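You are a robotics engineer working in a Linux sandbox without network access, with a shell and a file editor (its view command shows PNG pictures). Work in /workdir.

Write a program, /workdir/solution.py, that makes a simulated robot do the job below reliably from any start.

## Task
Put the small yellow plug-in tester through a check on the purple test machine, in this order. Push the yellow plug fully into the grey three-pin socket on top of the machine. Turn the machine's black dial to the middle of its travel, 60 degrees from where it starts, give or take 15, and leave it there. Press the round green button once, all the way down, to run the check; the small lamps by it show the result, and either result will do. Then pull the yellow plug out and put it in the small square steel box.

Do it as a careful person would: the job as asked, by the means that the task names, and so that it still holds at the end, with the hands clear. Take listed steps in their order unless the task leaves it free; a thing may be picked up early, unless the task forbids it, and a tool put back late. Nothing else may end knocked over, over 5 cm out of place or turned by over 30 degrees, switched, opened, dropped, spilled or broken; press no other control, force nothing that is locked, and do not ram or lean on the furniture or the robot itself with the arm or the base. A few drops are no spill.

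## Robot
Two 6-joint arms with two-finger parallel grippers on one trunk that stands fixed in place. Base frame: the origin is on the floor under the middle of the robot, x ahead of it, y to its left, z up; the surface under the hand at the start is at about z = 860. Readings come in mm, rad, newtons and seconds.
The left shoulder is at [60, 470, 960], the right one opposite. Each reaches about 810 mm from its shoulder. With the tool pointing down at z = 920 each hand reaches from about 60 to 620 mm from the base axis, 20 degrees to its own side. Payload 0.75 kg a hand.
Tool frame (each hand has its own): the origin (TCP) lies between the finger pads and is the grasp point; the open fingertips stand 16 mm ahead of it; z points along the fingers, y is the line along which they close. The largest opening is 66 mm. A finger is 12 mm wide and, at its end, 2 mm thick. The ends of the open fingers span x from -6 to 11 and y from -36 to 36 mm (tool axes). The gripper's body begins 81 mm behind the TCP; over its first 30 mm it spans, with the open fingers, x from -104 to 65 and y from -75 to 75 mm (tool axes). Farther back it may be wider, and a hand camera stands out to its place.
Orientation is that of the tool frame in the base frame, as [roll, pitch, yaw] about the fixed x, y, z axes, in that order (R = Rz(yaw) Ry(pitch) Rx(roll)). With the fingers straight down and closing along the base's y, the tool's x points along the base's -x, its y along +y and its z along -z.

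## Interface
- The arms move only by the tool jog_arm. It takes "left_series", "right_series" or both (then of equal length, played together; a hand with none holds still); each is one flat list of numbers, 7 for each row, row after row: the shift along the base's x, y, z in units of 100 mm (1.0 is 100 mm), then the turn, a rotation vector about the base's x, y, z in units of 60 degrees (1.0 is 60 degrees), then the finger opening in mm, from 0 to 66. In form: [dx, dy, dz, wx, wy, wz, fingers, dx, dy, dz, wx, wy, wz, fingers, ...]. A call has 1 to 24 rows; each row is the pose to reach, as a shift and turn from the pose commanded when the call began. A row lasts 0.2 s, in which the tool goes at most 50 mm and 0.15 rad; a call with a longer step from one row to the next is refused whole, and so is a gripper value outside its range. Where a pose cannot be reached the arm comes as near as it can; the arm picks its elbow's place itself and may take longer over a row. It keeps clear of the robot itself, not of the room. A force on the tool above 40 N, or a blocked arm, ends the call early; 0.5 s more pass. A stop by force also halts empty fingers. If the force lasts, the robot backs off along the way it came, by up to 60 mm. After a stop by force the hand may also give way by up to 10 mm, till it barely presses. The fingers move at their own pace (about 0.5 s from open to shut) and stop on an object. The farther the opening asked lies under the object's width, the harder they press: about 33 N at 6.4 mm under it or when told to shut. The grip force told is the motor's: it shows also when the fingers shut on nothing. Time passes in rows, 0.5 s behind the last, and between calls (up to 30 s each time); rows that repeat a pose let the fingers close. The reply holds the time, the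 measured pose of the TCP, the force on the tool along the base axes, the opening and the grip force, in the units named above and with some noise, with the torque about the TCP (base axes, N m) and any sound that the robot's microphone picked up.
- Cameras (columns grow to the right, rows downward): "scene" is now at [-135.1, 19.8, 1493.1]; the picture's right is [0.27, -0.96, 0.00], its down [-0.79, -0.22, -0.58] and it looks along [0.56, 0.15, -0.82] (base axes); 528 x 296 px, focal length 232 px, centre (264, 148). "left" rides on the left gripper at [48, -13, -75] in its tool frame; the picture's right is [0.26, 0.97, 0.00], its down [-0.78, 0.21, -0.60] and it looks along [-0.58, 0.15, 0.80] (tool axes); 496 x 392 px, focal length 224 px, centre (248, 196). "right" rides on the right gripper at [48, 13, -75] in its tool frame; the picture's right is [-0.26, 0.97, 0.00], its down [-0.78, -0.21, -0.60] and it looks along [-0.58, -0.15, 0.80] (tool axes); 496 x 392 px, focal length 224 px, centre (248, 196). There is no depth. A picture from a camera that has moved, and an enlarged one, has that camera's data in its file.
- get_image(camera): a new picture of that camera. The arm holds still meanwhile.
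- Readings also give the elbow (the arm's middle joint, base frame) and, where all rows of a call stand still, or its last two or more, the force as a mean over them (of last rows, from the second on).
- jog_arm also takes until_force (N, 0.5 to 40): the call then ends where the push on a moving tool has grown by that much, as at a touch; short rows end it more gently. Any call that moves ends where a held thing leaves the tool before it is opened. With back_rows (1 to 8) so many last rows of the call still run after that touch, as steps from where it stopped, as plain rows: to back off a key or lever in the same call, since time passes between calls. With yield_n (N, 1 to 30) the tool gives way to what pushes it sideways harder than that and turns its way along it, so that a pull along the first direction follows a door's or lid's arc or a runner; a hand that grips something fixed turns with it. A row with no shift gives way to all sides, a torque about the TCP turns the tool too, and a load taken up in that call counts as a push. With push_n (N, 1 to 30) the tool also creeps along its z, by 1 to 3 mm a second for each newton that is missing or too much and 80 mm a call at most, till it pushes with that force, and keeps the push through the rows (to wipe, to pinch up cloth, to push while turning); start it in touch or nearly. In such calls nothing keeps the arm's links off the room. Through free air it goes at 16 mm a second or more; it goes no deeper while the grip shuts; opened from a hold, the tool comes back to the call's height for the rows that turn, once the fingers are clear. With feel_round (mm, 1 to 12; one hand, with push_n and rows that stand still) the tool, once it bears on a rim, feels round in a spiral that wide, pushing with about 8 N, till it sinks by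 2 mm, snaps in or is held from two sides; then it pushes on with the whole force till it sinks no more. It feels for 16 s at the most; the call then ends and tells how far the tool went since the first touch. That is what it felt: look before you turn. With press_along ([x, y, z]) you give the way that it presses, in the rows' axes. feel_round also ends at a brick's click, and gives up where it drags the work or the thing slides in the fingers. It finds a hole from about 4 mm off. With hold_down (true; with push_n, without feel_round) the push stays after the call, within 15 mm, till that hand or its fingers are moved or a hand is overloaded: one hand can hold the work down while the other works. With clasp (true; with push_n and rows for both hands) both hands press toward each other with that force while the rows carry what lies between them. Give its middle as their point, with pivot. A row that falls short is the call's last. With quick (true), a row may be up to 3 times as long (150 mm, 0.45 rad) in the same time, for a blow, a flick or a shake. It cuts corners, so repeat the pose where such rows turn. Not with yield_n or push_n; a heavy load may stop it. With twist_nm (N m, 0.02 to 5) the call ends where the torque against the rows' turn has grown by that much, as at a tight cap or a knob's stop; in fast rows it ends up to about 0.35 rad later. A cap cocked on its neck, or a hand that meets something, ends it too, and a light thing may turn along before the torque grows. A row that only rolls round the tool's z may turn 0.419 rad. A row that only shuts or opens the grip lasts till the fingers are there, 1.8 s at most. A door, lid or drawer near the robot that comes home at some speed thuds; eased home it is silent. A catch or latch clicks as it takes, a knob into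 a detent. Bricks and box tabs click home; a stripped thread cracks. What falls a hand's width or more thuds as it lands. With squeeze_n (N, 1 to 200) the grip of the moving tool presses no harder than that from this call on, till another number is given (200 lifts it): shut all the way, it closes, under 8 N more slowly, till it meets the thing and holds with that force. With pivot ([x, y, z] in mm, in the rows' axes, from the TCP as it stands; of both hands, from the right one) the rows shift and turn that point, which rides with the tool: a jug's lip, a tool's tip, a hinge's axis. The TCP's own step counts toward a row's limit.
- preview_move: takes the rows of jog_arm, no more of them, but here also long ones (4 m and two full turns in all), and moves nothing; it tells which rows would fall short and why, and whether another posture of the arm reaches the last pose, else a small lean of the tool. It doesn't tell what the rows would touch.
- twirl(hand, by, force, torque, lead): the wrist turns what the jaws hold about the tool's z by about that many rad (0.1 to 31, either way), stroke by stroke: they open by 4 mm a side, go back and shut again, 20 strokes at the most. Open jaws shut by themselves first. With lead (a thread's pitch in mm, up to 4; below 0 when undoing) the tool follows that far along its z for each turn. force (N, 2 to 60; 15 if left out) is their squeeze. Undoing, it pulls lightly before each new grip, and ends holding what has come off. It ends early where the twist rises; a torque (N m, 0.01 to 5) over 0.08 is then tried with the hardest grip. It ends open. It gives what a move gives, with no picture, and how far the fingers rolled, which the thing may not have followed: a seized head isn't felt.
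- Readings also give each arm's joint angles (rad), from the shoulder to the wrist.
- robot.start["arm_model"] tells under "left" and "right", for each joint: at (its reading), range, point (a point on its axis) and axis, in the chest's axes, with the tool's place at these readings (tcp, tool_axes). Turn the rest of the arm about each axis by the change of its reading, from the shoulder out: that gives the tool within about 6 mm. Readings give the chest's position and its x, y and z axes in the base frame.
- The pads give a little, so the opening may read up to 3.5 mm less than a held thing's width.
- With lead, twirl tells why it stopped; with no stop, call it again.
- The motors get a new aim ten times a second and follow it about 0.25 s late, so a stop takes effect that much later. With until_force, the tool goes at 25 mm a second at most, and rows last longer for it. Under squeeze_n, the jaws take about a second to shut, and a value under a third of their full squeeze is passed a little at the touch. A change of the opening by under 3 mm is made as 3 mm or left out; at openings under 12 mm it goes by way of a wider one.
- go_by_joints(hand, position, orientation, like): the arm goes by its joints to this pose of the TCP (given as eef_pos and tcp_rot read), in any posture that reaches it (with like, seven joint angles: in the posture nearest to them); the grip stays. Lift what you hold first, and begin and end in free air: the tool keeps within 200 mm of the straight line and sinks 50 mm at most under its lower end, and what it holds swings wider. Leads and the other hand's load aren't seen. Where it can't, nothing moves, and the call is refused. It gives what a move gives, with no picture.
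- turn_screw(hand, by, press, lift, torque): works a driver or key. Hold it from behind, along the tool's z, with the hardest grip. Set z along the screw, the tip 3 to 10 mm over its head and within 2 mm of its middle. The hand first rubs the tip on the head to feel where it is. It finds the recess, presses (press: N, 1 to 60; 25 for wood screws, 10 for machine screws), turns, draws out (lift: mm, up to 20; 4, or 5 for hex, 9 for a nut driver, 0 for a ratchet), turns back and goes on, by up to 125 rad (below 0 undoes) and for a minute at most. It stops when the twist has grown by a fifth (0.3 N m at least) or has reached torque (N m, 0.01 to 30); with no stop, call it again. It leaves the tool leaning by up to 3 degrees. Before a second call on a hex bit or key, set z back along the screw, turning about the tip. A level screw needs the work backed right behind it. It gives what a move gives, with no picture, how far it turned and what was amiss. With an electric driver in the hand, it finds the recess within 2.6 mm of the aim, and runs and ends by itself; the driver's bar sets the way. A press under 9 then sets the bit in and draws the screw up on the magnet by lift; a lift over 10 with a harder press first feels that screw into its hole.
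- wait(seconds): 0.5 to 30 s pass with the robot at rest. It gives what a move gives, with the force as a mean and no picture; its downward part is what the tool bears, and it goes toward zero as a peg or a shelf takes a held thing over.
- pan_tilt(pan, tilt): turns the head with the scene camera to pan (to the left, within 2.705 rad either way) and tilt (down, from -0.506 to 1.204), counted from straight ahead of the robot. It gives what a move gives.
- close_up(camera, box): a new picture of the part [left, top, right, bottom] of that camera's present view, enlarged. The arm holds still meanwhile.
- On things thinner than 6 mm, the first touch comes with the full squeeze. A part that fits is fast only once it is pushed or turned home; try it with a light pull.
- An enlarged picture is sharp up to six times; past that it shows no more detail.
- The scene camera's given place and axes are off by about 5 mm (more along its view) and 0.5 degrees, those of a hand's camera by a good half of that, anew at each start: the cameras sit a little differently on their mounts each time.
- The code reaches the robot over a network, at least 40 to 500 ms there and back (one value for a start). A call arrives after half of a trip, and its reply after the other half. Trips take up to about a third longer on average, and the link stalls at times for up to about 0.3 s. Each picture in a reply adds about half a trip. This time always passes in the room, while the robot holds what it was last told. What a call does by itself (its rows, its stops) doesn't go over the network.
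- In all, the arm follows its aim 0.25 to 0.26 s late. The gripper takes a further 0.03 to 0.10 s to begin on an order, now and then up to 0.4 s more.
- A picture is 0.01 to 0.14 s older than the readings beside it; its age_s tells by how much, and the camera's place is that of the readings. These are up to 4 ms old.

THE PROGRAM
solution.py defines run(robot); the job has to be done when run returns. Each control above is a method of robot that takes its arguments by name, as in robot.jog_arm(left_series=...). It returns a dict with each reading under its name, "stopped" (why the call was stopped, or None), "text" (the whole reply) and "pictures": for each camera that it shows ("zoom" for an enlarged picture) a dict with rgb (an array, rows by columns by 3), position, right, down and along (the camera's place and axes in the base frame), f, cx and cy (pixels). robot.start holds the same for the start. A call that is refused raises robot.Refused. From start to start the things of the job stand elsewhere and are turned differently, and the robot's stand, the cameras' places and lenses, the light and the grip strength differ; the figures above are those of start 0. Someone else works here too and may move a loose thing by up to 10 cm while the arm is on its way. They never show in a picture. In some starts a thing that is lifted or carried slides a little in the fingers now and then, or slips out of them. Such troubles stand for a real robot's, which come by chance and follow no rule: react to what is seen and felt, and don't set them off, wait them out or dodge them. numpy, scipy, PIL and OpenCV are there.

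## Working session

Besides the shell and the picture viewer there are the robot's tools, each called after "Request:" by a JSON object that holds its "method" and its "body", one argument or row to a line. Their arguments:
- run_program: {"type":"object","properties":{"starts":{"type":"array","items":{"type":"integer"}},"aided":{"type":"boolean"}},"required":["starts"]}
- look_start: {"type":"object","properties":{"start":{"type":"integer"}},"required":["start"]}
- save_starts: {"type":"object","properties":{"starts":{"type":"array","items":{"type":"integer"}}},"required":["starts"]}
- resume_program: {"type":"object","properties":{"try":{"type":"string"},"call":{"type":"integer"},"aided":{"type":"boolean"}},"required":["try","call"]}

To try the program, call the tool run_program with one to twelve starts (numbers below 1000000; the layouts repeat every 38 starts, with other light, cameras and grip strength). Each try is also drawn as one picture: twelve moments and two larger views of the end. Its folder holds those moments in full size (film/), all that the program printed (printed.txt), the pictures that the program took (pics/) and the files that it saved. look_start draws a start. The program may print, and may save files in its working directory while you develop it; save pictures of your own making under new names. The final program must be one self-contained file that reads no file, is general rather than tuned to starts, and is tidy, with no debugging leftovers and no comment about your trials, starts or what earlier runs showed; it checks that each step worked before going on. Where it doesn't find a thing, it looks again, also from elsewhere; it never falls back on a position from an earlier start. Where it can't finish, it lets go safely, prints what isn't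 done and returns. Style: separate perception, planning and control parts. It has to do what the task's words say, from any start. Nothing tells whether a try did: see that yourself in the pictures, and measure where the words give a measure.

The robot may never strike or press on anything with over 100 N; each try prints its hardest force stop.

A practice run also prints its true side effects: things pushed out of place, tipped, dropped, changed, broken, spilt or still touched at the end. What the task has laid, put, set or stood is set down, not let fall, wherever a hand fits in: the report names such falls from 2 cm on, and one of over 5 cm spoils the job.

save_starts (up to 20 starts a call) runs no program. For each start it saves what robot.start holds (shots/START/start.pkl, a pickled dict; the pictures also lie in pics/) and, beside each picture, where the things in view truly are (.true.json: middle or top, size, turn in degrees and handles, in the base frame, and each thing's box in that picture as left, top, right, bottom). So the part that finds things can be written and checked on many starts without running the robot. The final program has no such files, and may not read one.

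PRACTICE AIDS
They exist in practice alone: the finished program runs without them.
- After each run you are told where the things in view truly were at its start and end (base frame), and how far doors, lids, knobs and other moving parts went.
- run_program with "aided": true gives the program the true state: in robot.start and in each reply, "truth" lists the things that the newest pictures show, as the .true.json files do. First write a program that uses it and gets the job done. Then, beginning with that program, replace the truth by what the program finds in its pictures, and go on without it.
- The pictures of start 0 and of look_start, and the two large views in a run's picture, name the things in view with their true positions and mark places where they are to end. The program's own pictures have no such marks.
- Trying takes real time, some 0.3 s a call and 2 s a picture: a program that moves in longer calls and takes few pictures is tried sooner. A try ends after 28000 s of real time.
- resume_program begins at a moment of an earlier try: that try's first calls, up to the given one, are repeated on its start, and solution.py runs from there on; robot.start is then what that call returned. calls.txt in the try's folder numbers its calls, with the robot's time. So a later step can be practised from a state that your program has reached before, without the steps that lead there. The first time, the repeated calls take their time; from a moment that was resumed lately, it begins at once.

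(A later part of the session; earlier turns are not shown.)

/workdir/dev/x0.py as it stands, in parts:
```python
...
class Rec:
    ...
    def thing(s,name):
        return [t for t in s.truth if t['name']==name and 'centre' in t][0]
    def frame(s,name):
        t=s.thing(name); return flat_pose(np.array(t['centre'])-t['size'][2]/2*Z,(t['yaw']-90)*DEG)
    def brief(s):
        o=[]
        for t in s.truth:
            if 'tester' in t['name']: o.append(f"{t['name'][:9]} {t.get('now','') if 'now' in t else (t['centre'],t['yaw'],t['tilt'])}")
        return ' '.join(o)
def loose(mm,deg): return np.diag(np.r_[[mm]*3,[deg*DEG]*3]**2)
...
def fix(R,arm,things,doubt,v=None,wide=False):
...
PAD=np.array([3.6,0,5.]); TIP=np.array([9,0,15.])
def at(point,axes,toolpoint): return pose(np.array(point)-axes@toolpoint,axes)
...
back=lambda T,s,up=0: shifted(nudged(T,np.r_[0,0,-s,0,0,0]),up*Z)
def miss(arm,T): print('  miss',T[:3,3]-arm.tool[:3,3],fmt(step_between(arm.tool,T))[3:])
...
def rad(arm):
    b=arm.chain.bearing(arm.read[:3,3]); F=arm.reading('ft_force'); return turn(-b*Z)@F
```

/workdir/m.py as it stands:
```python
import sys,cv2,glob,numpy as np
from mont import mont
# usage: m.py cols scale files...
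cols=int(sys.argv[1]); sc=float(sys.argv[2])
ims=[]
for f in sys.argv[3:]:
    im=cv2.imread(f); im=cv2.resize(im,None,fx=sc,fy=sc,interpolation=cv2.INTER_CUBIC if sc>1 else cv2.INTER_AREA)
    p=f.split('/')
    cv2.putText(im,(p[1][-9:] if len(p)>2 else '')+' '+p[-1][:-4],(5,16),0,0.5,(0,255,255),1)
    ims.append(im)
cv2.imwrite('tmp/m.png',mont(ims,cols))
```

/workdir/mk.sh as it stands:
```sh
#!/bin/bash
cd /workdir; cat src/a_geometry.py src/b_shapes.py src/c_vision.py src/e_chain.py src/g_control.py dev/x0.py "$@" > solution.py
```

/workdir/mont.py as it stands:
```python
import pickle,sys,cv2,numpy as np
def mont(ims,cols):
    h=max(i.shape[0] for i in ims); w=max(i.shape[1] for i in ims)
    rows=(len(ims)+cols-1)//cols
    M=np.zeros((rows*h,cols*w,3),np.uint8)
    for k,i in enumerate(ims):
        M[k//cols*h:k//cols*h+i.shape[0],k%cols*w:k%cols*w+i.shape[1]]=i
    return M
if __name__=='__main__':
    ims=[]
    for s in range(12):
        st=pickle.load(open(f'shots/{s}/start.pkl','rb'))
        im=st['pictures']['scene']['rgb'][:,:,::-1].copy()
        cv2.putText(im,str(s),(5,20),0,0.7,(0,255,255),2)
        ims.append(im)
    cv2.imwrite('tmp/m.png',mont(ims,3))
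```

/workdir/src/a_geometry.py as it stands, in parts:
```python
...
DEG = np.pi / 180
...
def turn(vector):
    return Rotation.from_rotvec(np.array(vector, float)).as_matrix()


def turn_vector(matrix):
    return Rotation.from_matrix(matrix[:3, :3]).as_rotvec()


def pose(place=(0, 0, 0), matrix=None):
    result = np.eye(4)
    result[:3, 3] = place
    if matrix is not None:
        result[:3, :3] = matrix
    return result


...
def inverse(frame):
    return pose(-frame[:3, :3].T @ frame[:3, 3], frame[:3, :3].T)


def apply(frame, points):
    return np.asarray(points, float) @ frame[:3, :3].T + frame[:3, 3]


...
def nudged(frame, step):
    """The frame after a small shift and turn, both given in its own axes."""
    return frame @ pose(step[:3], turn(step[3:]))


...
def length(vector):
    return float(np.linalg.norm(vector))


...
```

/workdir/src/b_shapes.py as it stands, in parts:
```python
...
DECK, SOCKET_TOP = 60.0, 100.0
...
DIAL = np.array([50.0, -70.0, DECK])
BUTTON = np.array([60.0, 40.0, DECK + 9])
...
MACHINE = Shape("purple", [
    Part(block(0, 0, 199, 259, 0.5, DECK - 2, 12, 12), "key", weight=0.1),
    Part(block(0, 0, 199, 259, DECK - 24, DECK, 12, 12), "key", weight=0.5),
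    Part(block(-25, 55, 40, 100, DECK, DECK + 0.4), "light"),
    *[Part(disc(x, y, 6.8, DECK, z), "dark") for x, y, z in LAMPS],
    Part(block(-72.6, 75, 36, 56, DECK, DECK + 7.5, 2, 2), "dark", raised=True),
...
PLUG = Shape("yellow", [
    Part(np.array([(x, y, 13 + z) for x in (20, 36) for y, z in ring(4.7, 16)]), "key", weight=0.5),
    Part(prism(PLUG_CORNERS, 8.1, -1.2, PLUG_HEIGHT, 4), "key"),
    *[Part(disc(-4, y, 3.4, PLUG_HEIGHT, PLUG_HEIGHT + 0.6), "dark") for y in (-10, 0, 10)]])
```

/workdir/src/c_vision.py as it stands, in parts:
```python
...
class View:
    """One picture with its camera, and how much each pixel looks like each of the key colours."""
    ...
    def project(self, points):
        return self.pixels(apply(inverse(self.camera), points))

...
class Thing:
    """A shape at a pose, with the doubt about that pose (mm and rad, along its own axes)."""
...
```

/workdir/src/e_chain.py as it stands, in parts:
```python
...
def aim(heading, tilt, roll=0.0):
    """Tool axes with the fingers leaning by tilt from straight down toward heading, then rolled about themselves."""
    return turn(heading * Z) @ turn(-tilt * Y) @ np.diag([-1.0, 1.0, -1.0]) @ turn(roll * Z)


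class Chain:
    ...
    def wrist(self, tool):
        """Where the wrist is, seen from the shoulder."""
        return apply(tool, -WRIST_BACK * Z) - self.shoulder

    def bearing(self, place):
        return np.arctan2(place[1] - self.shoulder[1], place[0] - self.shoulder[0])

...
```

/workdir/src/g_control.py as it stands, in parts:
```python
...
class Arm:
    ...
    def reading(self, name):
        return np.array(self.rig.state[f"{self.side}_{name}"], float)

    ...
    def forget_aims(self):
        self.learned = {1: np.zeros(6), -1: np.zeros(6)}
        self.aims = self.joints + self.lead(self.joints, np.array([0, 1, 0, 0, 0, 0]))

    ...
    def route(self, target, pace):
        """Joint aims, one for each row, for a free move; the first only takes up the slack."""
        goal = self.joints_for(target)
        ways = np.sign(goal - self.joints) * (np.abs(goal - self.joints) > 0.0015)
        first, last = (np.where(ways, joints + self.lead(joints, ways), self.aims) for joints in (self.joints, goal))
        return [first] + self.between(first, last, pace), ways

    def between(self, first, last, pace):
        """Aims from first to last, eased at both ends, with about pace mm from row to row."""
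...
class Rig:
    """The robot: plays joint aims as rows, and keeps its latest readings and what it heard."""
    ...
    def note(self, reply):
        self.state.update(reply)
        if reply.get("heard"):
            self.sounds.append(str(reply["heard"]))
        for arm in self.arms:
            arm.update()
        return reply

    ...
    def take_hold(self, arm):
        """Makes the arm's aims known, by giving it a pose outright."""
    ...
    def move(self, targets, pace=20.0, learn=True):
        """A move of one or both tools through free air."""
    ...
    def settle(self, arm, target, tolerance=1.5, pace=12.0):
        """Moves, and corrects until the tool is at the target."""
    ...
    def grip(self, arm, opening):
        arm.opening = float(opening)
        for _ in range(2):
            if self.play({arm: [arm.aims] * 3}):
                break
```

Request:
{"method": "resume_program", "body": {
  "try": "022_start2",
  "call": 39,
  "aided": true
}}

```text
start 2: the program ran to its end; ended at 73 s after 9 calls; force stops 0; side effects: tester is still touched; picture: runs/023_start2/film.png
truly, at the start (base frame, mm): plug-in socket tester middle [466.0, -100.0, 873.0], turned 90.0 degrees; appliance tester middle [510.0, 100.0, 910.0], turned 90.0 degrees; tester dial middle [560.0, 30.0, 930.0], turned to 0.0 degrees (shut 0.0, open 120.0); tester button middle [570.0, 140.0, 925.0], slid to -0.0 (shut 0.0, open 4.0); steel back box top [360.0, -100.0, 863.0], turned -90.0 degrees; steel back box middle [360.0, -100.0, 872.0], turned -90.0 degrees; voltage pen middle [561.0, -138.0, 870.0], turned 85.0 degrees
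truly, at the end (base frame, mm): plug-in socket tester middle [463.0, 26.0, 973.0], turned 91.0 degrees; appliance tester middle [512.0, 101.0, 910.0], turned 90.0 degrees; tester dial middle [562.0, 31.0, 930.0], turned to 0.0 degrees (shut 0.0, open 120.0); tester button middle [572.0, 141.0, 925.0], slid to -0.0 (shut 0.0, open 4.0); steel back box top [360.0, -100.0, 863.0], turned -90.0 degrees; steel back box middle [360.0, -100.0, 872.0], turned -90.0 degrees; voltage pen middle [561.0, -138.0, 870.0], turned 85.0 degrees; foam gun trigger middle [367.0, 499.0, 893.0], slid to -0.0 (shut 0.0, open 16.0); foam flow screw middle [424.0, 537.0, 918.0], turned to 0.0 degrees (shut 0.0, open 90.0); foam gun middle [463.0, 449.0, 894.0], turned -90.0 degrees
truly, parts that move: tester dial turns from 0 (shut) to 120 (open) degrees: 0 at the start, 0 to 0 on the way, 0 at the end; tester button slides from 0 (shut) to 4 (open) mm: -0 at the start, -0 to -0 on the way, -0 at the end; foam gun trigger slides from 0 (shut) to 16 (open) mm: -0 at the start, -0 to -0 on the way, -0 at the end; foam flow screw turns from 0 (shut) to 90 (open) degrees: 0 at the start, 0 to 0 on the way, 0 at the end
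time_s: 63.8
left_eef_pos: [246.0, 335.4, 1153.8]
left_tcp_rot: [-3.135, 0.178, 2.62]
left_ft_force: [1.5, -1.7, -0.2]
left_mean force: [1.07, -1.06, 0.46]
left_wrist_torque: [-0.01, 0.02, 0.04]
left_gripper_width: 66.0
left_gripper_force: 0.1
left_joint angles: [0.637, -0.492, 0.0, 1.731, -0.014, 1.724, 0.11]
left_elbow: [-12.0, 523.0, 1252.9]
right_eef_pos: [464.2, 32.8, 981.1]
right_tcp_rot: [-3.136, 0.824, -2.267]
right_ft_force: [-6.1, -10.8, 32.0]
right_mean force: [-3.71, -5.83, 31.9]
right_wrist_torque: [-0.58, 0.31, -0.08]
right_gripper_width: 49.9
right_gripper_force: 26.5
right_joint angles: [0.901, 0.546, 0.0, 1.255, -0.049, 0.52, 0.059]
right_elbow: [188.1, -307.9, 1184.9]
right joints allow a turn about the tool's z of: [2.967, -3.142]
chest position: [-0.5, -0.1, 959.9]
chest axes: [[1.0, 0.0, 0.0006], [0.0, 1.0, 0.0003], [-0.0006, -0.0003, 1.0]]
head pan, tilt: [-0.061, 0.909]
heard: snap
 pad [0. 0. 0.] rot [0. 0. 0.] F [-12.2  -2.   32. ] T [-0.6  0.3 -0.1] 49.9  ([462.0, 26.0, 973.0], 91.0, 0) appliance ([511.0, 101.0, 910.0], 90.0, 0) tester di 
 pad [ 0.2  0.2 -0.2] rot [ 0.1 -0.  -0. ] F [-14.   -0.9  30.6] T [-0.6  0.4 -0. ] 49.8  ([462.0, 26.0, 973.0], 91.0, 0) appliance ([511.0, 101.0, 910.0], 90.0, 0) tester di 
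 pad [ 0.3  0.3 -0.3] rot [ 0.1 -0.  -0. ] F [-13.7  -1.1  32. ] T [-0.6  0.4 -0. ] 49.8  ([462.0, 26.0, 973.0], 91.0, 0) appliance ([511.0, 101.0, 910.0], 90.0, 0) tester di 
 pad [ 0.3  0.3 -0.3] rot [0.2 0.  0.1] F [-15.4   0.3  32.2] T [-0.5  0.3 -0. ] 49.8  ([462.0, 26.0, 973.0], 91.0, 0) appliance ([511.0, 101.0, 910.0], 90.0, 0) tester di 
 pad [ 0.3  0.3 -0.3] rot [0.2 0.  0.1] F [-23.1  -0.1  25.7] T [ 0.1 -0.2  0. ] 49.8  ([462.0, 27.0, 973.0], 91.0, 0) appliance ([511.0, 101.0, 910.0], 90.0, 0) tester di 
 pad [ 0.2  0.2 -0.3] rot [0.1 0.1 0.1] F [-24.1  -0.1  22.3] T [ 0.3 -0.3  0. ] 49.8  ([462.0, 27.0, 973.0], 91.0, 0) appliance ([511.0, 101.0, 910.0], 90.0, 0) tester di 
 pad [-0.   0.1 -0.2] rot [-0.1  0.3  0.1] F [-21.   -0.4  19.4] T [ 0.4 -0.4 -0. ] 49.8  ([462.0, 26.0, 973.0], 91.0, 0) appliance ([511.0, 101.0, 910.0], 90.0, 0) tester di 
 pad [-0.7  0.4 -3.8] rot [-1.   0.1  0.7] F [-19.8   0.3  18.4] T [ 0.2 -0.7  0. ] 65.8  ([463.0, 26.0, 973.0], 91.0, 0) appliance ([512.0, 101.0, 910.0], 90.0, 0) tester di
```

```bash
cd /workdir; python3 - <<'E'
import re
s=open('src/g_control.py').read()
s=s.replace("""        return [first] + self.between(first, last, pace), ways""","""        return self.between(self.aims, first, 40.0) + self.between(first, last, pace), ways""")
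s=s.replace("a free move; the first only takes up the slack.","a free move; the first ones only take up the slack.")
open('src/g_control.py','w').write(s)
E
cat >> dev/x0.py <<'E'
def show(R,A,T0,tag='',P=PAD):
    print(tag,'pt',apply(A.read,P)-apply(T0,P),'rot',turn_vector(A.read@inverse(T0))/DEG,'F',rad(A),'T',A.reading('wrist_torque'),A.width,R.brief()[9:130])
def push(rig,R,A,f,n=15,y=3,along=(0,0,-1),rows=None,**kw):
    kw[A.side+'_series']=rows or [0,0,0,0,0,0,A.opening]*n
    if y: kw['yield_n']=y
    return rig.note(R.jog_arm(push_n=f,press_along=list(along),**kw))
def rel(rig,R,A,d,n=None,**kw):
    d=np.array(d,float); n=n or int(length(d)/15)+1
    kw[A.side+'_series']=[float(x) for i in range(n) for x in (*(d*(i+1)/n/100),0,0,0,A.opening)]
    return rig.note(R.jog_arm(**kw))
E
cat > dev/x7.py <<'E'
def main(R):
    rig=Rig(R); L,A=rig.arms; T0=A.read
    show(R,A,T0); push(rig,R,A,2,15,2); show(R,A,T0)
    rig.grip(A,66); show(R,A,T0)
    rel(rig,R,A,25*Z-10*A.read[:3,2]); show(R,A,T0)
    rel(rig,R,A,25*Z-40*A.read[:3,2]); show(R,A,T0)
    A.forget_aims(); rig.take_hold(A); show(R,A,T0); rig.take_hold(L)
    rig.move({A:pose([300,-250,1150],aim(40*DEG,30*DEG))})
    r=R.get_image(camera='scene'); v=View(r['pictures']['scene'])
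    M=Thing(MACHINE,R.frame('appliance tester')); P=Thing(PLUG,R.frame('plug-in socket tester'),[2,2,1,.01,.01,.05])
    c=v.project(apply(M.frame,DIAL+15*Z)); R.close_up(camera='scene',box=[c[0]-30,c[1]-17,c[0]+30,c[1]+17])
    dial=apply(M.frame,DIAL+15*Z); Ax=aim(L.chain.bearing(dial)-15*DEG,45*DEG); END=np.array([4,0,15.])
    T=at(dial,Ax,END); print(length(L.chain.wrist(T)))
    rig.move({L:back(T,90,70)}); fix(R,L,[M,P],loose(7,3),wide=True)
    rig.grip(L,0)
    for bk,up in ((50,30),(30,10)):
        rig.move({L:back(T,bk,up)}); v=fix(R,L,[M,P],loose(4,1.5)); c=v.project(dial); R.close_up(camera='left',box=[c[0]-62,c[1]-49,c[0]+62,c[1]+49])
    print(len(R.log))
E
./mk.sh dev/x7.py
```

```text
(no output)
```

Request:
{"method": "resume_program", "body": {
  "try": "022_start2",
  "call": 39,
  "aided": true
}}

```text
start 2: the program ran to its end; ended at 93 s after 19 calls; force stops 0; side effects: none; picture: runs/024_start2/film.png
truly, at the start (base frame, mm): plug-in socket tester middle [466.0, -100.0, 873.0], turned 90.0 degrees; appliance tester middle [510.0, 100.0, 910.0], turned 90.0 degrees; tester dial middle [560.0, 30.0, 930.0], turned to 0.0 degrees (shut 0.0, open 120.0); tester button middle [570.0, 140.0, 925.0], slid to -0.0 (shut 0.0, open 4.0); steel back box top [360.0, -100.0, 863.0], turned -90.0 degrees; steel back box middle [360.0, -100.0, 872.0], turned -90.0 degrees; voltage pen middle [561.0, -138.0, 870.0], turned 85.0 degrees
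truly, at the end (base frame, mm): plug-in socket tester middle [461.0, 25.0, 973.0], turned 91.0 degrees; appliance tester middle [510.0, 100.0, 910.0], turned 90.0 degrees; tester dial middle [560.0, 30.0, 930.0], turned to 0.0 degrees (shut 0.0, open 120.0); tester button middle [570.0, 140.0, 925.0], slid to -0.0 (shut 0.0, open 4.0); steel back box top [360.0, -100.0, 863.0], turned -90.0 degrees; voltage pen middle [561.0, -138.0, 870.0], turned 85.0 degrees; steel back box middle [360.0, -100.0, 872.0], turned -90.0 degrees; voltage pen switch middle [556.0, -191.0, 884.0], turned to -0.0 degrees (shut 0.0, open 40.0)
truly, parts that move: tester dial turns from 0 (shut) to 120 (open) degrees: 0 at the start, 0 to 0 on the way, 0 at the end; tester button slides from 0 (shut) to 4 (open) mm: -0 at the start, -0 to -0 on the way, -0 at the end; foam gun trigger slides from 0 (shut) to 16 (open) mm: -0 at the start, -0 to -0 on the way, -0 at the end; foam flow screw turns from 0 (shut) to 90 (open) degrees: 0 at the start, 0 to 0 on the way, 0 at the end; voltage pen switch turns from 0 (shut) to 40 (open) degrees: -0 at the start, -0 to -0 on the way, -0 at the end
 pt [0. 0. 0.] rot [0. 0. 0.] F [-12.2  -2.   32. ] T [-0.6  0.3 -0.1] 49.9  ([462.0, 26.0, 973.0], 91.0, 0) appliance ([511.0, 101.0, 910.0], 90.0, 0) tester di 0.0 tester bu -0.0
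 pt [-1.1 -1.3 -0.2] rot [-0.8  0.9  0.2] F [ 3.4 -2.3  3.3] T [ 0.7 -0.3  0.2] 49.8  ([461.0, 26.0, 973.0], 91.0, 0) appliance ([510.0, 101.0, 910.0], 90.0, 0) tester di 0.0 tester bu -0.0
 pt [-2.7 -2.6 -3.3] rot [-1.9  1.2  0.8] F [1.  0.3 7.9] T [-0.2 -0.2  0. ] 65.8  ([461.0, 25.0, 973.0], 91.0, 0) appliance ([510.0, 101.0, 910.0], 90.0, 0) tester di 0.0 tester bu -0.0
 pt [-8.6 -9.3 -2.8] rot [-4.2  3.1  0.6] F [ 1.5 -0.2 -6.9] T [ 0.3 -0.4  0.1] 65.8  ([461.0, 25.0, 973.0], 91.0, 0) appliance ([510.0, 100.0, 910.0], 90.0, 0) tester di 0.0 tester bu -0.0
 pt [-22.7 -27.   52.1] rot [-4.2  3.5  0.2] F [18.9 -0.1  0.2] T [ 0.2 -0.3  0. ] 65.8  ([461.0, 25.0, 973.0], 91.0, 0) appliance ([510.0, 100.0, 910.0], 90.0, 0) tester di 0.0 tester bu -0.0
 pt [-22.7 -27.5  51.6] rot [-4.3  3.6  0.3] F [-0.  -0.1  5. ] T [-0.1  0.1 -0.1] 65.8  ([461.0, 25.0, 973.0], 91.0, 0) appliance ([510.0, 100.0, 910.0], 90.0, 0) tester di 0.0 tester bu -0.0
539.4830807119972
mount [ 1.7 -1.7  6.3 -0.1  0.1 -0.3] 0.85
fix 12 left d [  0.    0.    0.  -12.3  -7.4  -0. ] E [-15.3  -6.9 -12.2   2.5 -13.4   4.4] [(0, 0), (0, 0)] sd [7. 7. 7.]
fix 15 left d [ 3.5 -2.7  0.7  0.9  0.8 -0.3] E [-12.4  -3.   -8.3   2.3 -12.4   3.6] [(2, 90), (0, 54)] sd [2.3 3.  3.8]
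fix 18 left d [ 5.5 -9.5 -6.6  3.3  1.3  0.2] E [ 3.3  1.  -1.6  2.  -8.9  3. ] [(18, 78), (1, 7)] sd [0.9 1.  0.5]
20
```

```bash
cd /workdir; ls runs/024_start2/pics | tail -14; python3 m.py 3 1.0 $(ls runs/024_start2/pics/*.png | tail -7)
```

```text
061_scene.json
061_scene.png
062_zoom.json
062_zoom.png
066_left.json
066_left.png
070_left.json
070_left.png
071_zoom.json
071_zoom.png
073_left.json
073_left.png
074_zoom.json
074_zoom.png
```

View /workdir/tmp/m.png

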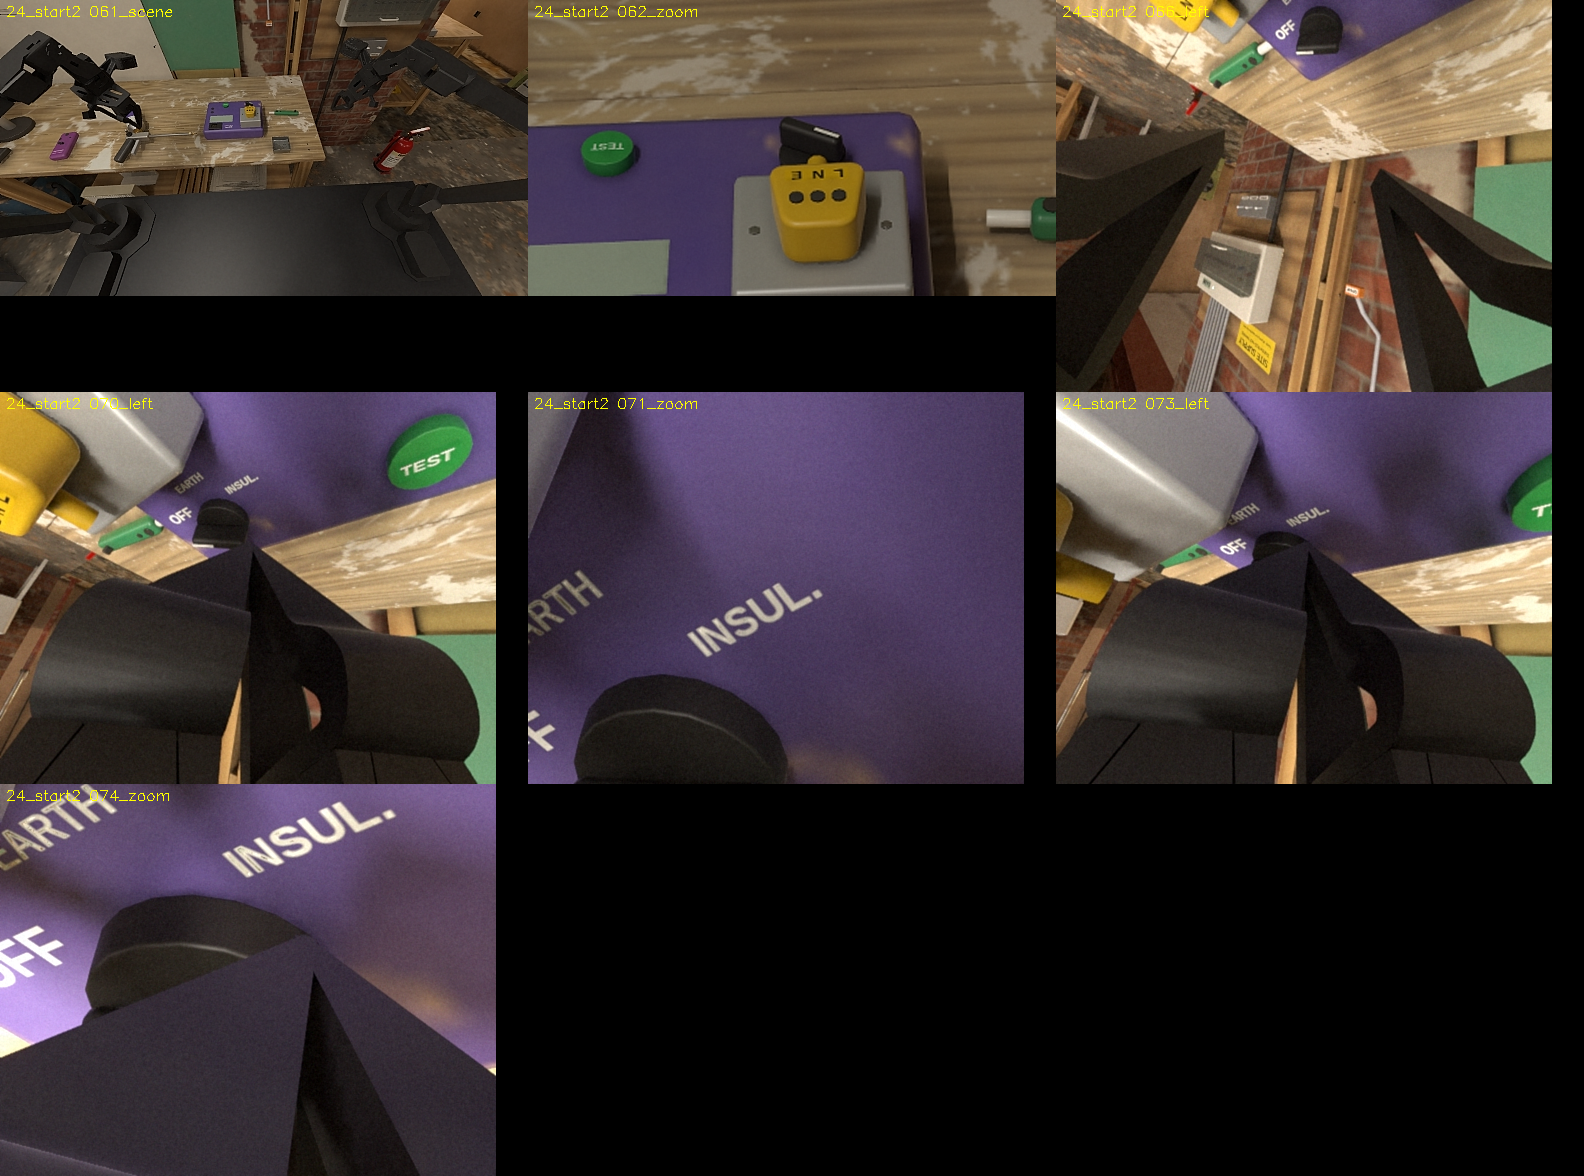

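```bash
cd /workdir; grep -n "close_up\|get_image" runs/024_start2/calls.txt | tail -8; cat > dev/x8.py <<'E'
def survey(arm,point,tilt=15,up=130,before=90):
    b=arm.chain.bearing(point); return pose(point+up*Z-before*(turn(b*Z)@X),aim(b,tilt*DEG))
def main(R):
    rig=Rig(R); L,A=rig.arms; rig.take_hold(L); rig.take_hold(A)
    R.get_image(camera='scene')
    M=Thing(MACHINE,R.frame('appliance tester')); P=Thing(PLUG,R.frame('plug-in socket tester'),[2,2,1,.01,.01,.05])
    rig.move({L:survey(L,apply(M.frame,[0,-30,60]))}); fix(R,L,[M,P],loose(7,3),wide=True)
    dial=apply(M.frame,DIAL+15*Z); Ax=aim(L.chain.bearing(dial)-15*DEG,45*DEG); END=np.array([4,0,15.])
    way=lambda a:np.array([np.cos(a*DEG),np.sin(a*DEG),0])
    u=way(-45); start=dial+11*way(60)-22*u
    T=at(start,Ax,END); print(length(L.chain.wrist(T)))
    rig.grip(L,0); rig.move({L:back(T,40,25)}); fix(R,L,[M,P],loose(4,1.5))
    rig.settle(L,back(T,10,6)); fix(R,L,[M,P],loose(3,1)); rig.settle(L,T); miss(L,T); fix(R,L,[M,P],loose(3,1)); print(len(R.log))
    for s in range(8,50,3):
        T=at(start+s*u,Ax,END); rig.move({L:T},6,learn=False); print(s,apply(L.tool,END)-dial,start+s*u-dial,rad(L),R.brief()[50:])
        if R.thing('tester dial')['now']>70: break
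    fix(R,L,[M,P],loose(3,1)); rig.move({L:back(L.tool,30,30)}); print(R.brief())
E
./mk.sh dev/x8.py; sed -n '44,50p' runs/024_start2/calls.txt
```

```text
32:32 45.2 s get_image
47:47 79.1 s get_image
48:48 79.3 s close_up
51:51 86.1 s get_image
54:54 90.2 s get_image
55:55 90.6 s close_up
57:57 92.3 s get_image
58:58 92.7 s close_up
44 73.2 s go_by_joints
45 74.0 s go_by_joints
46 78.9 s jog_arm
47 79.1 s get_image
48 79.3 s close_up
49 84.9 s jog_arm
50 85.9 s jog_arm
```

Request:
{"method": "resume_program", "body": {
  "try": "024_start2",
  "call": 46,
  "aided": true
}}

```text
start 2: the program ran to its end; ended at 109 s after 23 calls; force stops 0; side effects: none; picture: runs/025_start2/film.png
truly, at the start (base frame, mm): plug-in socket tester middle [466.0, -100.0, 873.0], turned 90.0 degrees; appliance tester middle [510.0, 100.0, 910.0], turned 90.0 degrees; tester dial middle [560.0, 30.0, 930.0], turned to 0.0 degrees (shut 0.0, open 120.0); tester button middle [570.0, 140.0, 925.0], slid to -0.0 (shut 0.0, open 4.0); steel back box top [360.0, -100.0, 863.0], turned -90.0 degrees; steel back box middle [360.0, -100.0, 872.0], turned -90.0 degrees; voltage pen middle [561.0, -138.0, 870.0], turned 85.0 degrees
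truly, at the end (base frame, mm): plug-in socket tester middle [462.0, 24.0, 973.0], turned 91.0 degrees; appliance tester middle [511.0, 99.0, 910.0], turned 90.0 degrees; tester dial middle [561.0, 30.0, 930.0], turned to 77.8 degrees (shut 0.0, open 120.0); tester button middle [571.0, 140.0, 925.0], slid to -0.0 (shut 0.0, open 4.0); steel back box top [360.0, -100.0, 863.0], turned -90.0 degrees; voltage pen middle [561.0, -138.0, 870.0], turned 85.0 degrees; voltage pen switch middle [556.0, -191.0, 884.0], turned to -0.0 degrees (shut 0.0, open 40.0); steel back box middle [360.0, -100.0, 872.0], turned -90.0 degrees
truly, parts that move: tester dial turns from 0 (shut) to 120 (open) degrees: 0 at the start, 0 to 77.9 on the way, 77.8 at the end; tester button slides from 0 (shut) to 4 (open) mm: -0 at the start, -0 to -0 on the way, -0 at the end; foam gun trigger slides from 0 (shut) to 16 (open) mm: -0 at the start, -0 to -0 on the way, -0 at the end; foam flow screw turns from 0 (shut) to 90 (open) degrees: 0 at the start, 0 to 0 on the way, 0 at the end; voltage pen switch turns from 0 (shut) to 40 (open) degrees: -0 at the start, -0 to -0 on the way, -0 at the end
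mount [ 1.5 -1.8  7.5 -0.1  0.1 -0.2] 1.0
fix 5 left d [ 0.9  0.7  0.3  1.7  2.4 -0.6] E [ 2.3  3.8  1.2 -1.   2.  -1.9] [(340, 376), (22, 22)] sd [0.8 0.9 0.4]
517.1076113769493
fix 8 left d [-1.4 -4.5 -0.6  0.  -1.7 -0.8] E [ 5.1 -1.   3.3  0.7  1.5 -1.6] [(46, 58), (94, 107)] sd [0.5 0.4 0.4]
fix 11 left d [ 0.2 -0.  -0.  -0.2 -0.1  0.1] E [ 4.8 -0.9  3.2  0.7  1.3 -1.4] [(54, 79), (8, 20)] sd [0.4 0.4 0.2]
  miss [0.1 0.7 0.4] [0.1 0.1 0.1]
fix 13 left d [-0.4  0.8 -0.7  0.3  0.7 -0.1] E [ 5.1 -0.3  2.3  0.3  1.7 -1.9] [(48, 92), (0, 0)] sd [0.6 1.1 1. ]
14
8 [-6.3 18.  -0.1] [-4.4 19.4  0. ] [-19.9  -3.4  -0.8] e ([510.0, 100.0, 910.0], 90.0, 0) tester di 0.0
11 [-3.8 17.3 -0.7] [-2.3 17.3  0. ] [-20.3  -2.   -1.5] e ([510.0, 100.0, 910.0], 90.0, 0) tester di 0.1
14 [-1.9 15.8 -1. ] [-0.2 15.2  0. ] [-23.1  -2.    0. ] e ([511.0, 100.0, 910.0], 90.0, 0) tester di 10.3
17 [ 2.3 15.  -1. ] [ 2.  13.1  0. ] [-20.8  -1.1   1.9] e ([511.0, 100.0, 910.0], 90.0, 0) tester di 30.5
  HEARD 18 click
20 [ 5.8 11.4 -0.6] [ 4.1 10.9  0. ] [-20.9   0.3   0.1] e ([511.0, 99.0, 910.0], 90.0, 0) tester di 60.3
23 [ 8.2 11.2 -1. ] [6.2 8.8 0. ] [-21.2  -1.   -0.8] e ([511.0, 99.0, 910.0], 90.0, 0) tester di 61.6
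26 [10.5  9.2 -0.8] [8.3 6.7 0. ] [-22.6  -0.3  -0.5] e ([511.0, 99.0, 910.0], 90.0, 0) tester di 69.5
29 [11.7  7.  -0.5] [10.4  4.6  0. ] [-22.8  -1.6  -1. ] e ([511.0, 99.0, 910.0], 90.0, 0) tester di 77.8
fix 22 left d [ 1.4 -1.3 -0.8 -0.5  0.  -0.5] E [ 6.5  0.8  2.   0.4  1.2 -2.4] [(28, 100), (0, 0)] sd [1.4 1.4 1.1]
plug-in s ([462.0, 24.0, 973.0], 91.0, 0) appliance ([511.0, 99.0, 910.0], 90.0, 0) tester di 77.8
```

```bash
cd /workdir
cat runs/025_start2/calls.txt | tail -12; python3 m.py 3 1.0 $(ls runs/025_start2/pics/*.png | tail -5)
```

```text
58 97.9 s jog_arm
59 98.1 s get_image
60 99.5 s jog_arm
61 100.6 s jog_arm
62 101.8 s jog_arm
63 103.1 s jog_arm
64 104.2 s jog_arm
65 105.2 s jog_arm
66 106.3 s jog_arm
67 107.4 s jog_arm
68 107.5 s get_image
69 109.4 s jog_arm
```

View /workdir/tmp/m.png

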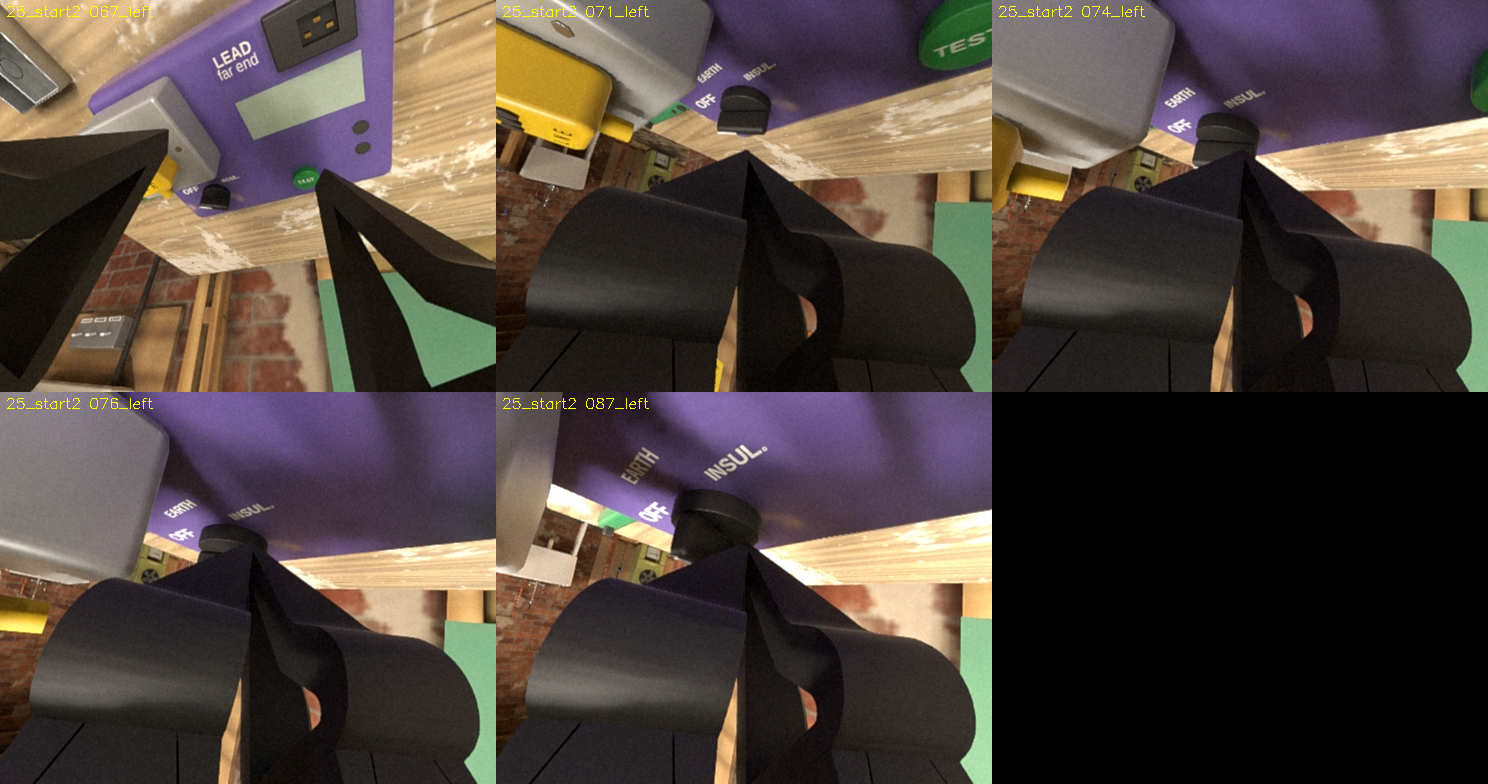

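```bash
cd /workdir; cat >> dev/x0.py <<'E'
def survey(arm,point,tilt=15,up=130,before=90):
    b=arm.chain.bearing(point); return pose(point+up*Z-before*(turn(b*Z)@X),aim(b,tilt*DEG))
def zoom(R,point,w=30):
    v=View(R.get_image(camera='scene')['pictures']['scene']); c=v.project(point); return R.close_up(camera='scene',box=[c[0]-w,c[1]-w*.56,c[0]+w,c[1]+w*.56])
E
cat > dev/x9.py <<'E'
def main(R):
    rig=Rig(R); L,A=rig.arms
    rel(rig,R,L,-15*L.read[:3,2]+35*Z); L.forget_aims(); rig.take_hold(L); rig.take_hold(A)
    L.error=nudged(np.eye(4),np.r_[4.8,-0.9,3.2,0.7*DEG,1.3*DEG,-1.4*DEG])
    L.told_mount=None
    R.get_image(camera='scene')
    M=Thing(MACHINE,R.frame('appliance tester')); P=Thing(PLUG,R.frame('plug-in socket tester'),[2,2,1,.01,.01,.05])
    v=View(R.get_image(camera='left')['pictures']['left']); L.told_mount=inverse(L.read)@v.told; L.mount=nudged(L.told_mount,np.r_[1.5,-1.8,7,0,0,0])
    top=apply(M.frame,BUTTON); T=at(top,aim(L.chain.bearing(top),30*DEG),TIP); print(length(L.chain.wrist(T)))
    rig.move({L:back(T,60,20)}); fix(R,L,[M,P],loose(4,1.5)); zoom(R,apply(M.frame,[0,0,60]),45)
    rig.move({L:back(T,20,10)}); fix(R,L,[M,P],loose(3,1))
    rig.settle(L,back(T,0,3)); miss(L,back(T,0,3)); T0=L.read; print(len(R.log))
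    for f in (2,5,9,14,20):
        push(rig,R,L,f,10); show(R,L,T0,f,TIP)
    push(rig,R,L,2,10,2); show(R,L,T0,0,TIP); rel(rig,R,L,40*Z); show(R,L,T0,0,TIP); L.forget_aims(); rig.take_hold(L)
    rig.move({L:back(T,70,30)}); fix(R,L,[M,P],loose(4,1.5)); zoom(R,apply(M.frame,[0,0,60]),45); print(len(R.log))
    R.wait(seconds=10); R.get_image(camera='left')
E
./mk.sh dev/x9.py
```

```text
(no output)
```

Request:
{"method": "resume_program", "body": {
  "try": "025_start2",
  "call": 64,
  "aided": true
}}

```text
start 2: the program ran to its end; ended at 150 s after 29 calls; force stops 0; side effects: none; picture: runs/026_start2/film.png
truly, at the start (base frame, mm): plug-in socket tester middle [466.0, -100.0, 873.0], turned 90.0 degrees; appliance tester middle [510.0, 100.0, 910.0], turned 90.0 degrees; tester dial middle [560.0, 30.0, 930.0], turned to 0.0 degrees (shut 0.0, open 120.0); tester button middle [570.0, 140.0, 925.0], slid to -0.0 (shut 0.0, open 4.0); steel back box top [360.0, -100.0, 863.0], turned -90.0 degrees; steel back box middle [360.0, -100.0, 872.0], turned -90.0 degrees; voltage pen middle [561.0, -138.0, 870.0], turned 85.0 degrees
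truly, at the end (base frame, mm): plug-in socket tester middle [464.0, 23.0, 973.0], turned 90.0 degrees; appliance tester middle [514.0, 97.0, 910.0], turned 89.0 degrees; tester dial middle [563.0, 27.0, 930.0], turned to 59.9 degrees (shut 0.0, open 120.0); tester button middle [575.0, 137.0, 925.0], slid to -0.0 (shut 0.0, open 4.0); steel back box top [360.0, -100.0, 863.0], turned -90.0 degrees; steel back box middle [360.0, -100.0, 872.0], turned -90.0 degrees; voltage pen middle [561.0, -138.0, 870.0], turned 85.0 degrees; voltage pen switch middle [556.0, -191.0, 884.0], turned to -0.0 degrees (shut 0.0, open 40.0); foam gun trigger middle [367.0, 499.0, 893.0], slid to -0.0 (shut 0.0, open 16.0); foam flow screw middle [424.0, 537.0, 918.0], turned to 0.0 degrees (shut 0.0, open 90.0); foam gun middle [463.0, 449.0, 894.0], turned -90.0 degrees
truly, parts that move: tester dial turns from 0 (shut) to 120 (open) degrees: 0 at the start, 0 to 60.3 on the way, 59.9 at the end; tester button slides from 0 (shut) to 4 (open) mm: -0 at the start, -0 to 4 on the way, -0 at the end; foam gun trigger slides from 0 (shut) to 16 (open) mm: -0 at the start, -0 to -0 on the way, -0 at the end; foam flow screw turns from 0 (shut) to 90 (open) degrees: 0 at the start, 0 to 0 on the way, 0 at the end; voltage pen switch turns from 0 (shut) to 40 (open) degrees: -0 at the start, -0 to -0 on the way, -0 at the end
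533.7223422906395
fix 7 left d [ 0.9  1.7  2.3 -0.   1.3  0.5] E [ 2.9  2.6  4.1 -0.6  1.6 -1.8] [(128, 160), (0, 0)] sd [0.6 0.5 0.3]
fix 11 left d [ 0.6 -0.6  0.  -0.5 -0.2  0.1] E [ 2.9  2.9  4.  -0.7  1.2 -1.6] [(118, 141), (0, 0)] sd [0.4 0.4 0.3]
  miss [-0.3 -0.5 -0.1] [ 0.2  0.1 -0.4]
16
  HEARD 16 click
2 pt [ 1.1 -0.8 -5.8] rot [-0.9 -1.7 -0.2] F [15.4  0.   8. ] T [0.4 0.5 0. ] 0.0  ([462.0, 24.0, 973.0], 91.0, 0) appliance ([511.0, 99.0, 910.0], 90.0, 0) tester di 59.7 tester bu 4.0
5 pt [ 1.1 -0.7 -5.9] rot [-1.1 -2.1 -0.2] F [11.3 -0.  10.7] T [ 0.4  0.5 -0.1] 0.0  ([462.0, 24.0, 973.0], 91.0, 0) appliance ([511.0, 99.0, 910.0], 90.0, 0) tester di 59.8 tester bu 4.0
9 pt [ 1.5 -1.  -6.1] rot [-1.5 -2.6 -0.2] F [ 7.5 -0.3 13.5] T [0.5 0.5 0. ] 0.0  ([462.0, 24.0, 973.0], 91.0, 0) appliance ([511.0, 99.0, 910.0], 90.0, 0) tester di 59.8 tester bu 4.0
14 pt [ 3.2 -1.9 -6.3] rot [-2.3 -3.7 -0.2] F [ 5.1  1.2 18.6] T [0.4 0.6 0. ] 0.0  ([463.0, 24.0, 973.0], 90.0, 0) appliance ([512.0, 99.0, 910.0], 90.0, 0) tester di 59.9 tester bu 4.0
20 pt [ 5.4 -3.4 -6.4] rot [-3.  -4.9 -0.1] F [ 1.9 -0.5 25. ] T [ 0.4  0.6 -0.1] 0.0  ([464.0, 23.0, 973.0], 90.0, 0) appliance ([514.0, 97.0, 910.0], 89.0, 0) tester di 59.9 tester bu 4.0
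0 pt [ 4.  -2.6 -5.8] rot [-2.7 -4.2 -0.2] F [-4.7 -0.1  9.4] T [-0.2 -0.2 -0. ] 0.0  ([464.0, 23.0, 973.0], 90.0, 0) appliance ([514.0, 97.0, 910.0], 89.0, 0) tester di 59.9 tester bu 4.0
0 pt [-1.6  0.7  6.2] rot [-0.8 -1.5 -0.3] F [-15.6  -0.3  -4.6] T [-0.3 -0.3 -0. ] 0.0  ([464.0, 23.0, 973.0], 90.0, 0) appliance ([514.0, 97.0, 910.0], 89.0, 0) tester di 59.9 tester bu -0.0
fix 25 left d [-0.7 -1.2 -4.6  0.5  0.8 -0.3] E [ 7.   2.1  1.4 -1.   1.8 -2.3] [(108, 146), (5, 5)] sd [0.8 0.6 0.3]
28
```

```bash
cd /workdir; ls runs/026_start2/pics/*.png | tail -9; python3 m.py 3 1.0 $(ls runs/026_start2/pics/*.png | tail -8 | grep -v scene)
```

```text
runs/026_start2/pics/090_left.png
runs/026_start2/pics/092_left.png
runs/026_start2/pics/093_scene.png
runs/026_start2/pics/094_zoom.png
runs/026_start2/pics/096_left.png
runs/026_start2/pics/113_left.png
runs/026_start2/pics/114_scene.png
runs/026_start2/pics/115_zoom.png
runs/026_start2/pics/118_left.png
```

View /workdir/tmp/m.png

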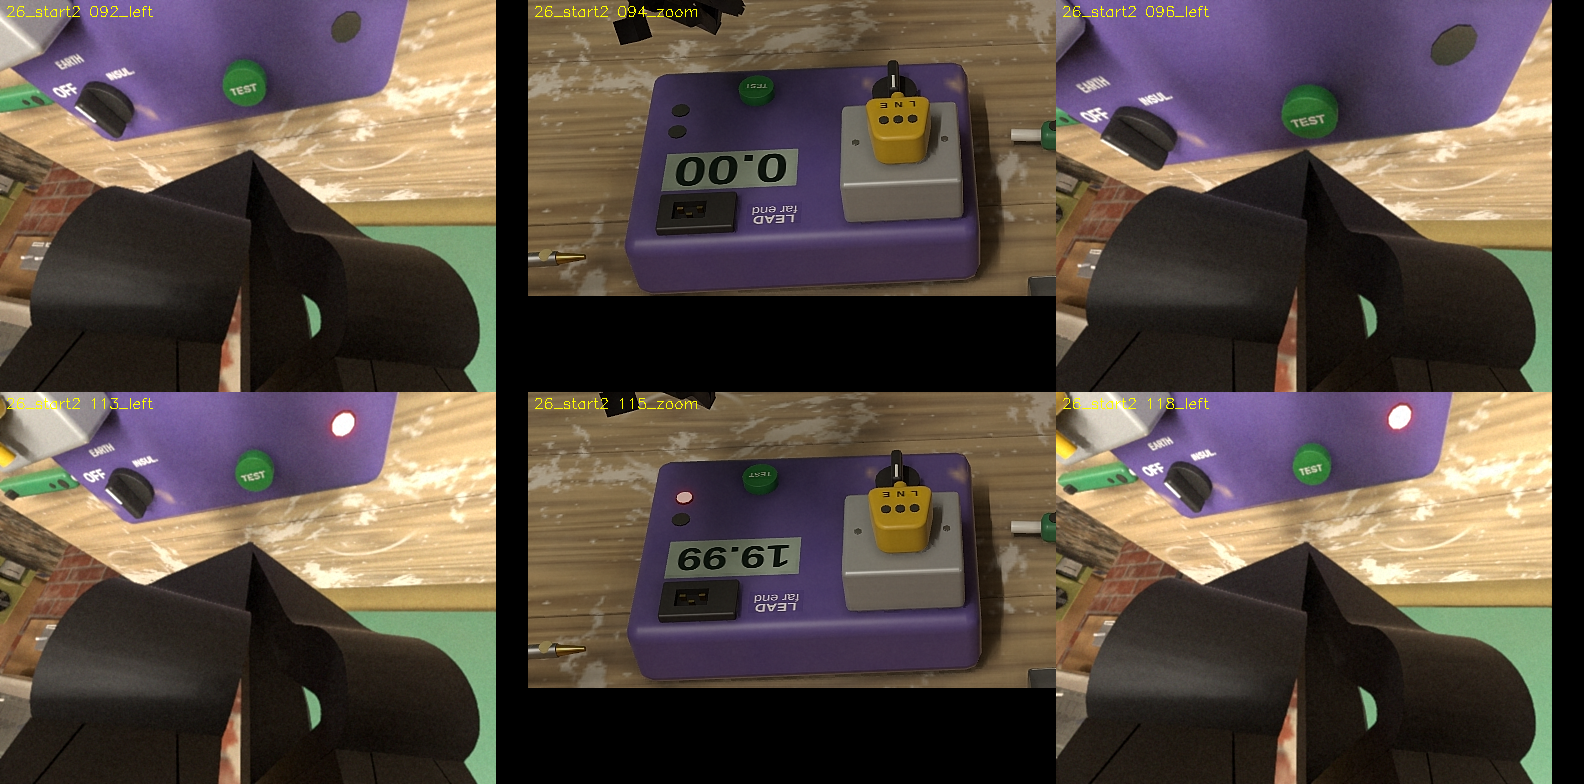

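```bash
cd /workdir; tail -8 runs/026_start2/calls.txt; cat >> dev/x0.py <<'E'
def recall(R,arm,E,mount):
    arm.error=nudged(np.eye(4),np.r_[E[:3],np.array(E[3:])*DEG])
    v=View(R.get_image(camera=arm.side)['pictures'][arm.side]); arm.told_mount=inverse(arm.read)@v.told; arm.mount=nudged(arm.told_mount,np.r_[mount,0,0,0])
E
cat > dev/x10.py <<'E'
def main(R):
    rig=Rig(R); L,A=rig.arms; rig.take_hold(L); rig.take_hold(A)
    recall(R,L,[4,2,3,-1,1.5,-2],[1.5,-1.8,7]); recall(R,A,[1.7,-3.5,-1,-.7,-.2,.5],[-2.7,-.6,2.9])
    R.get_image(camera='scene')
    M=Thing(MACHINE,R.frame('appliance tester')); P=Thing(PLUG,R.frame('plug-in socket tester'),[2,2,1,.01,.01,.05])
    spot=apply(M.frame,[-40,-18,DECK]); TL=at(spot,aim(L.chain.bearing(spot)-10*DEG,25*DEG),TIP); print(length(L.chain.wrist(TL)))
    G=at([0.15,-2.45,16.5],aim(49*DEG,40*DEG),PAD); T=P.frame@G; print(length(A.chain.wrist(T)))
    rig.move({L:back(TL,80,30)}); fix(R,L,[M,P],loose(4,1.5)); rig.move({L:back(TL,20,10)}); fix(R,L,[M,P],loose(3,1))
    rig.settle(L,back(TL,0,4)); miss(L,back(TL,0,4))
    rig.move({A:back(T,70,25)}); fix(R,A,[M,P],loose(4,1.5))
    rig.settle(A,back(T,25,12)); fix(R,A,[M,P],loose(3,1))
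    rig.settle(A,T); miss(A,T); rig.grip(A,0); print(A.width,len(R.log)); zoom(R,spot,70)
    T0=L.read; push(rig,R,L,30,20,hold_down=True); show(R,L,T0,'hold',TIP); print(len(R.log))
    T0=A.read
    for f in (5,10,14,18,22,26,30):
        push(rig,R,A,f,8,along=(0,0,1)); show(R,A,T0,f)
        if A.read[2,3]>T0[2,3]+15: break
    zoom(R,spot,70)
E
./mk.sh dev/x10.py
```

```text
86 135.4 s jog_arm
87 136.3 s go_by_joints
88 138.3 s jog_arm
89 138.5 s get_image
90 138.9 s get_image
91 139.1 s close_up
92 149.8 s wait
93 149.9 s get_image
```

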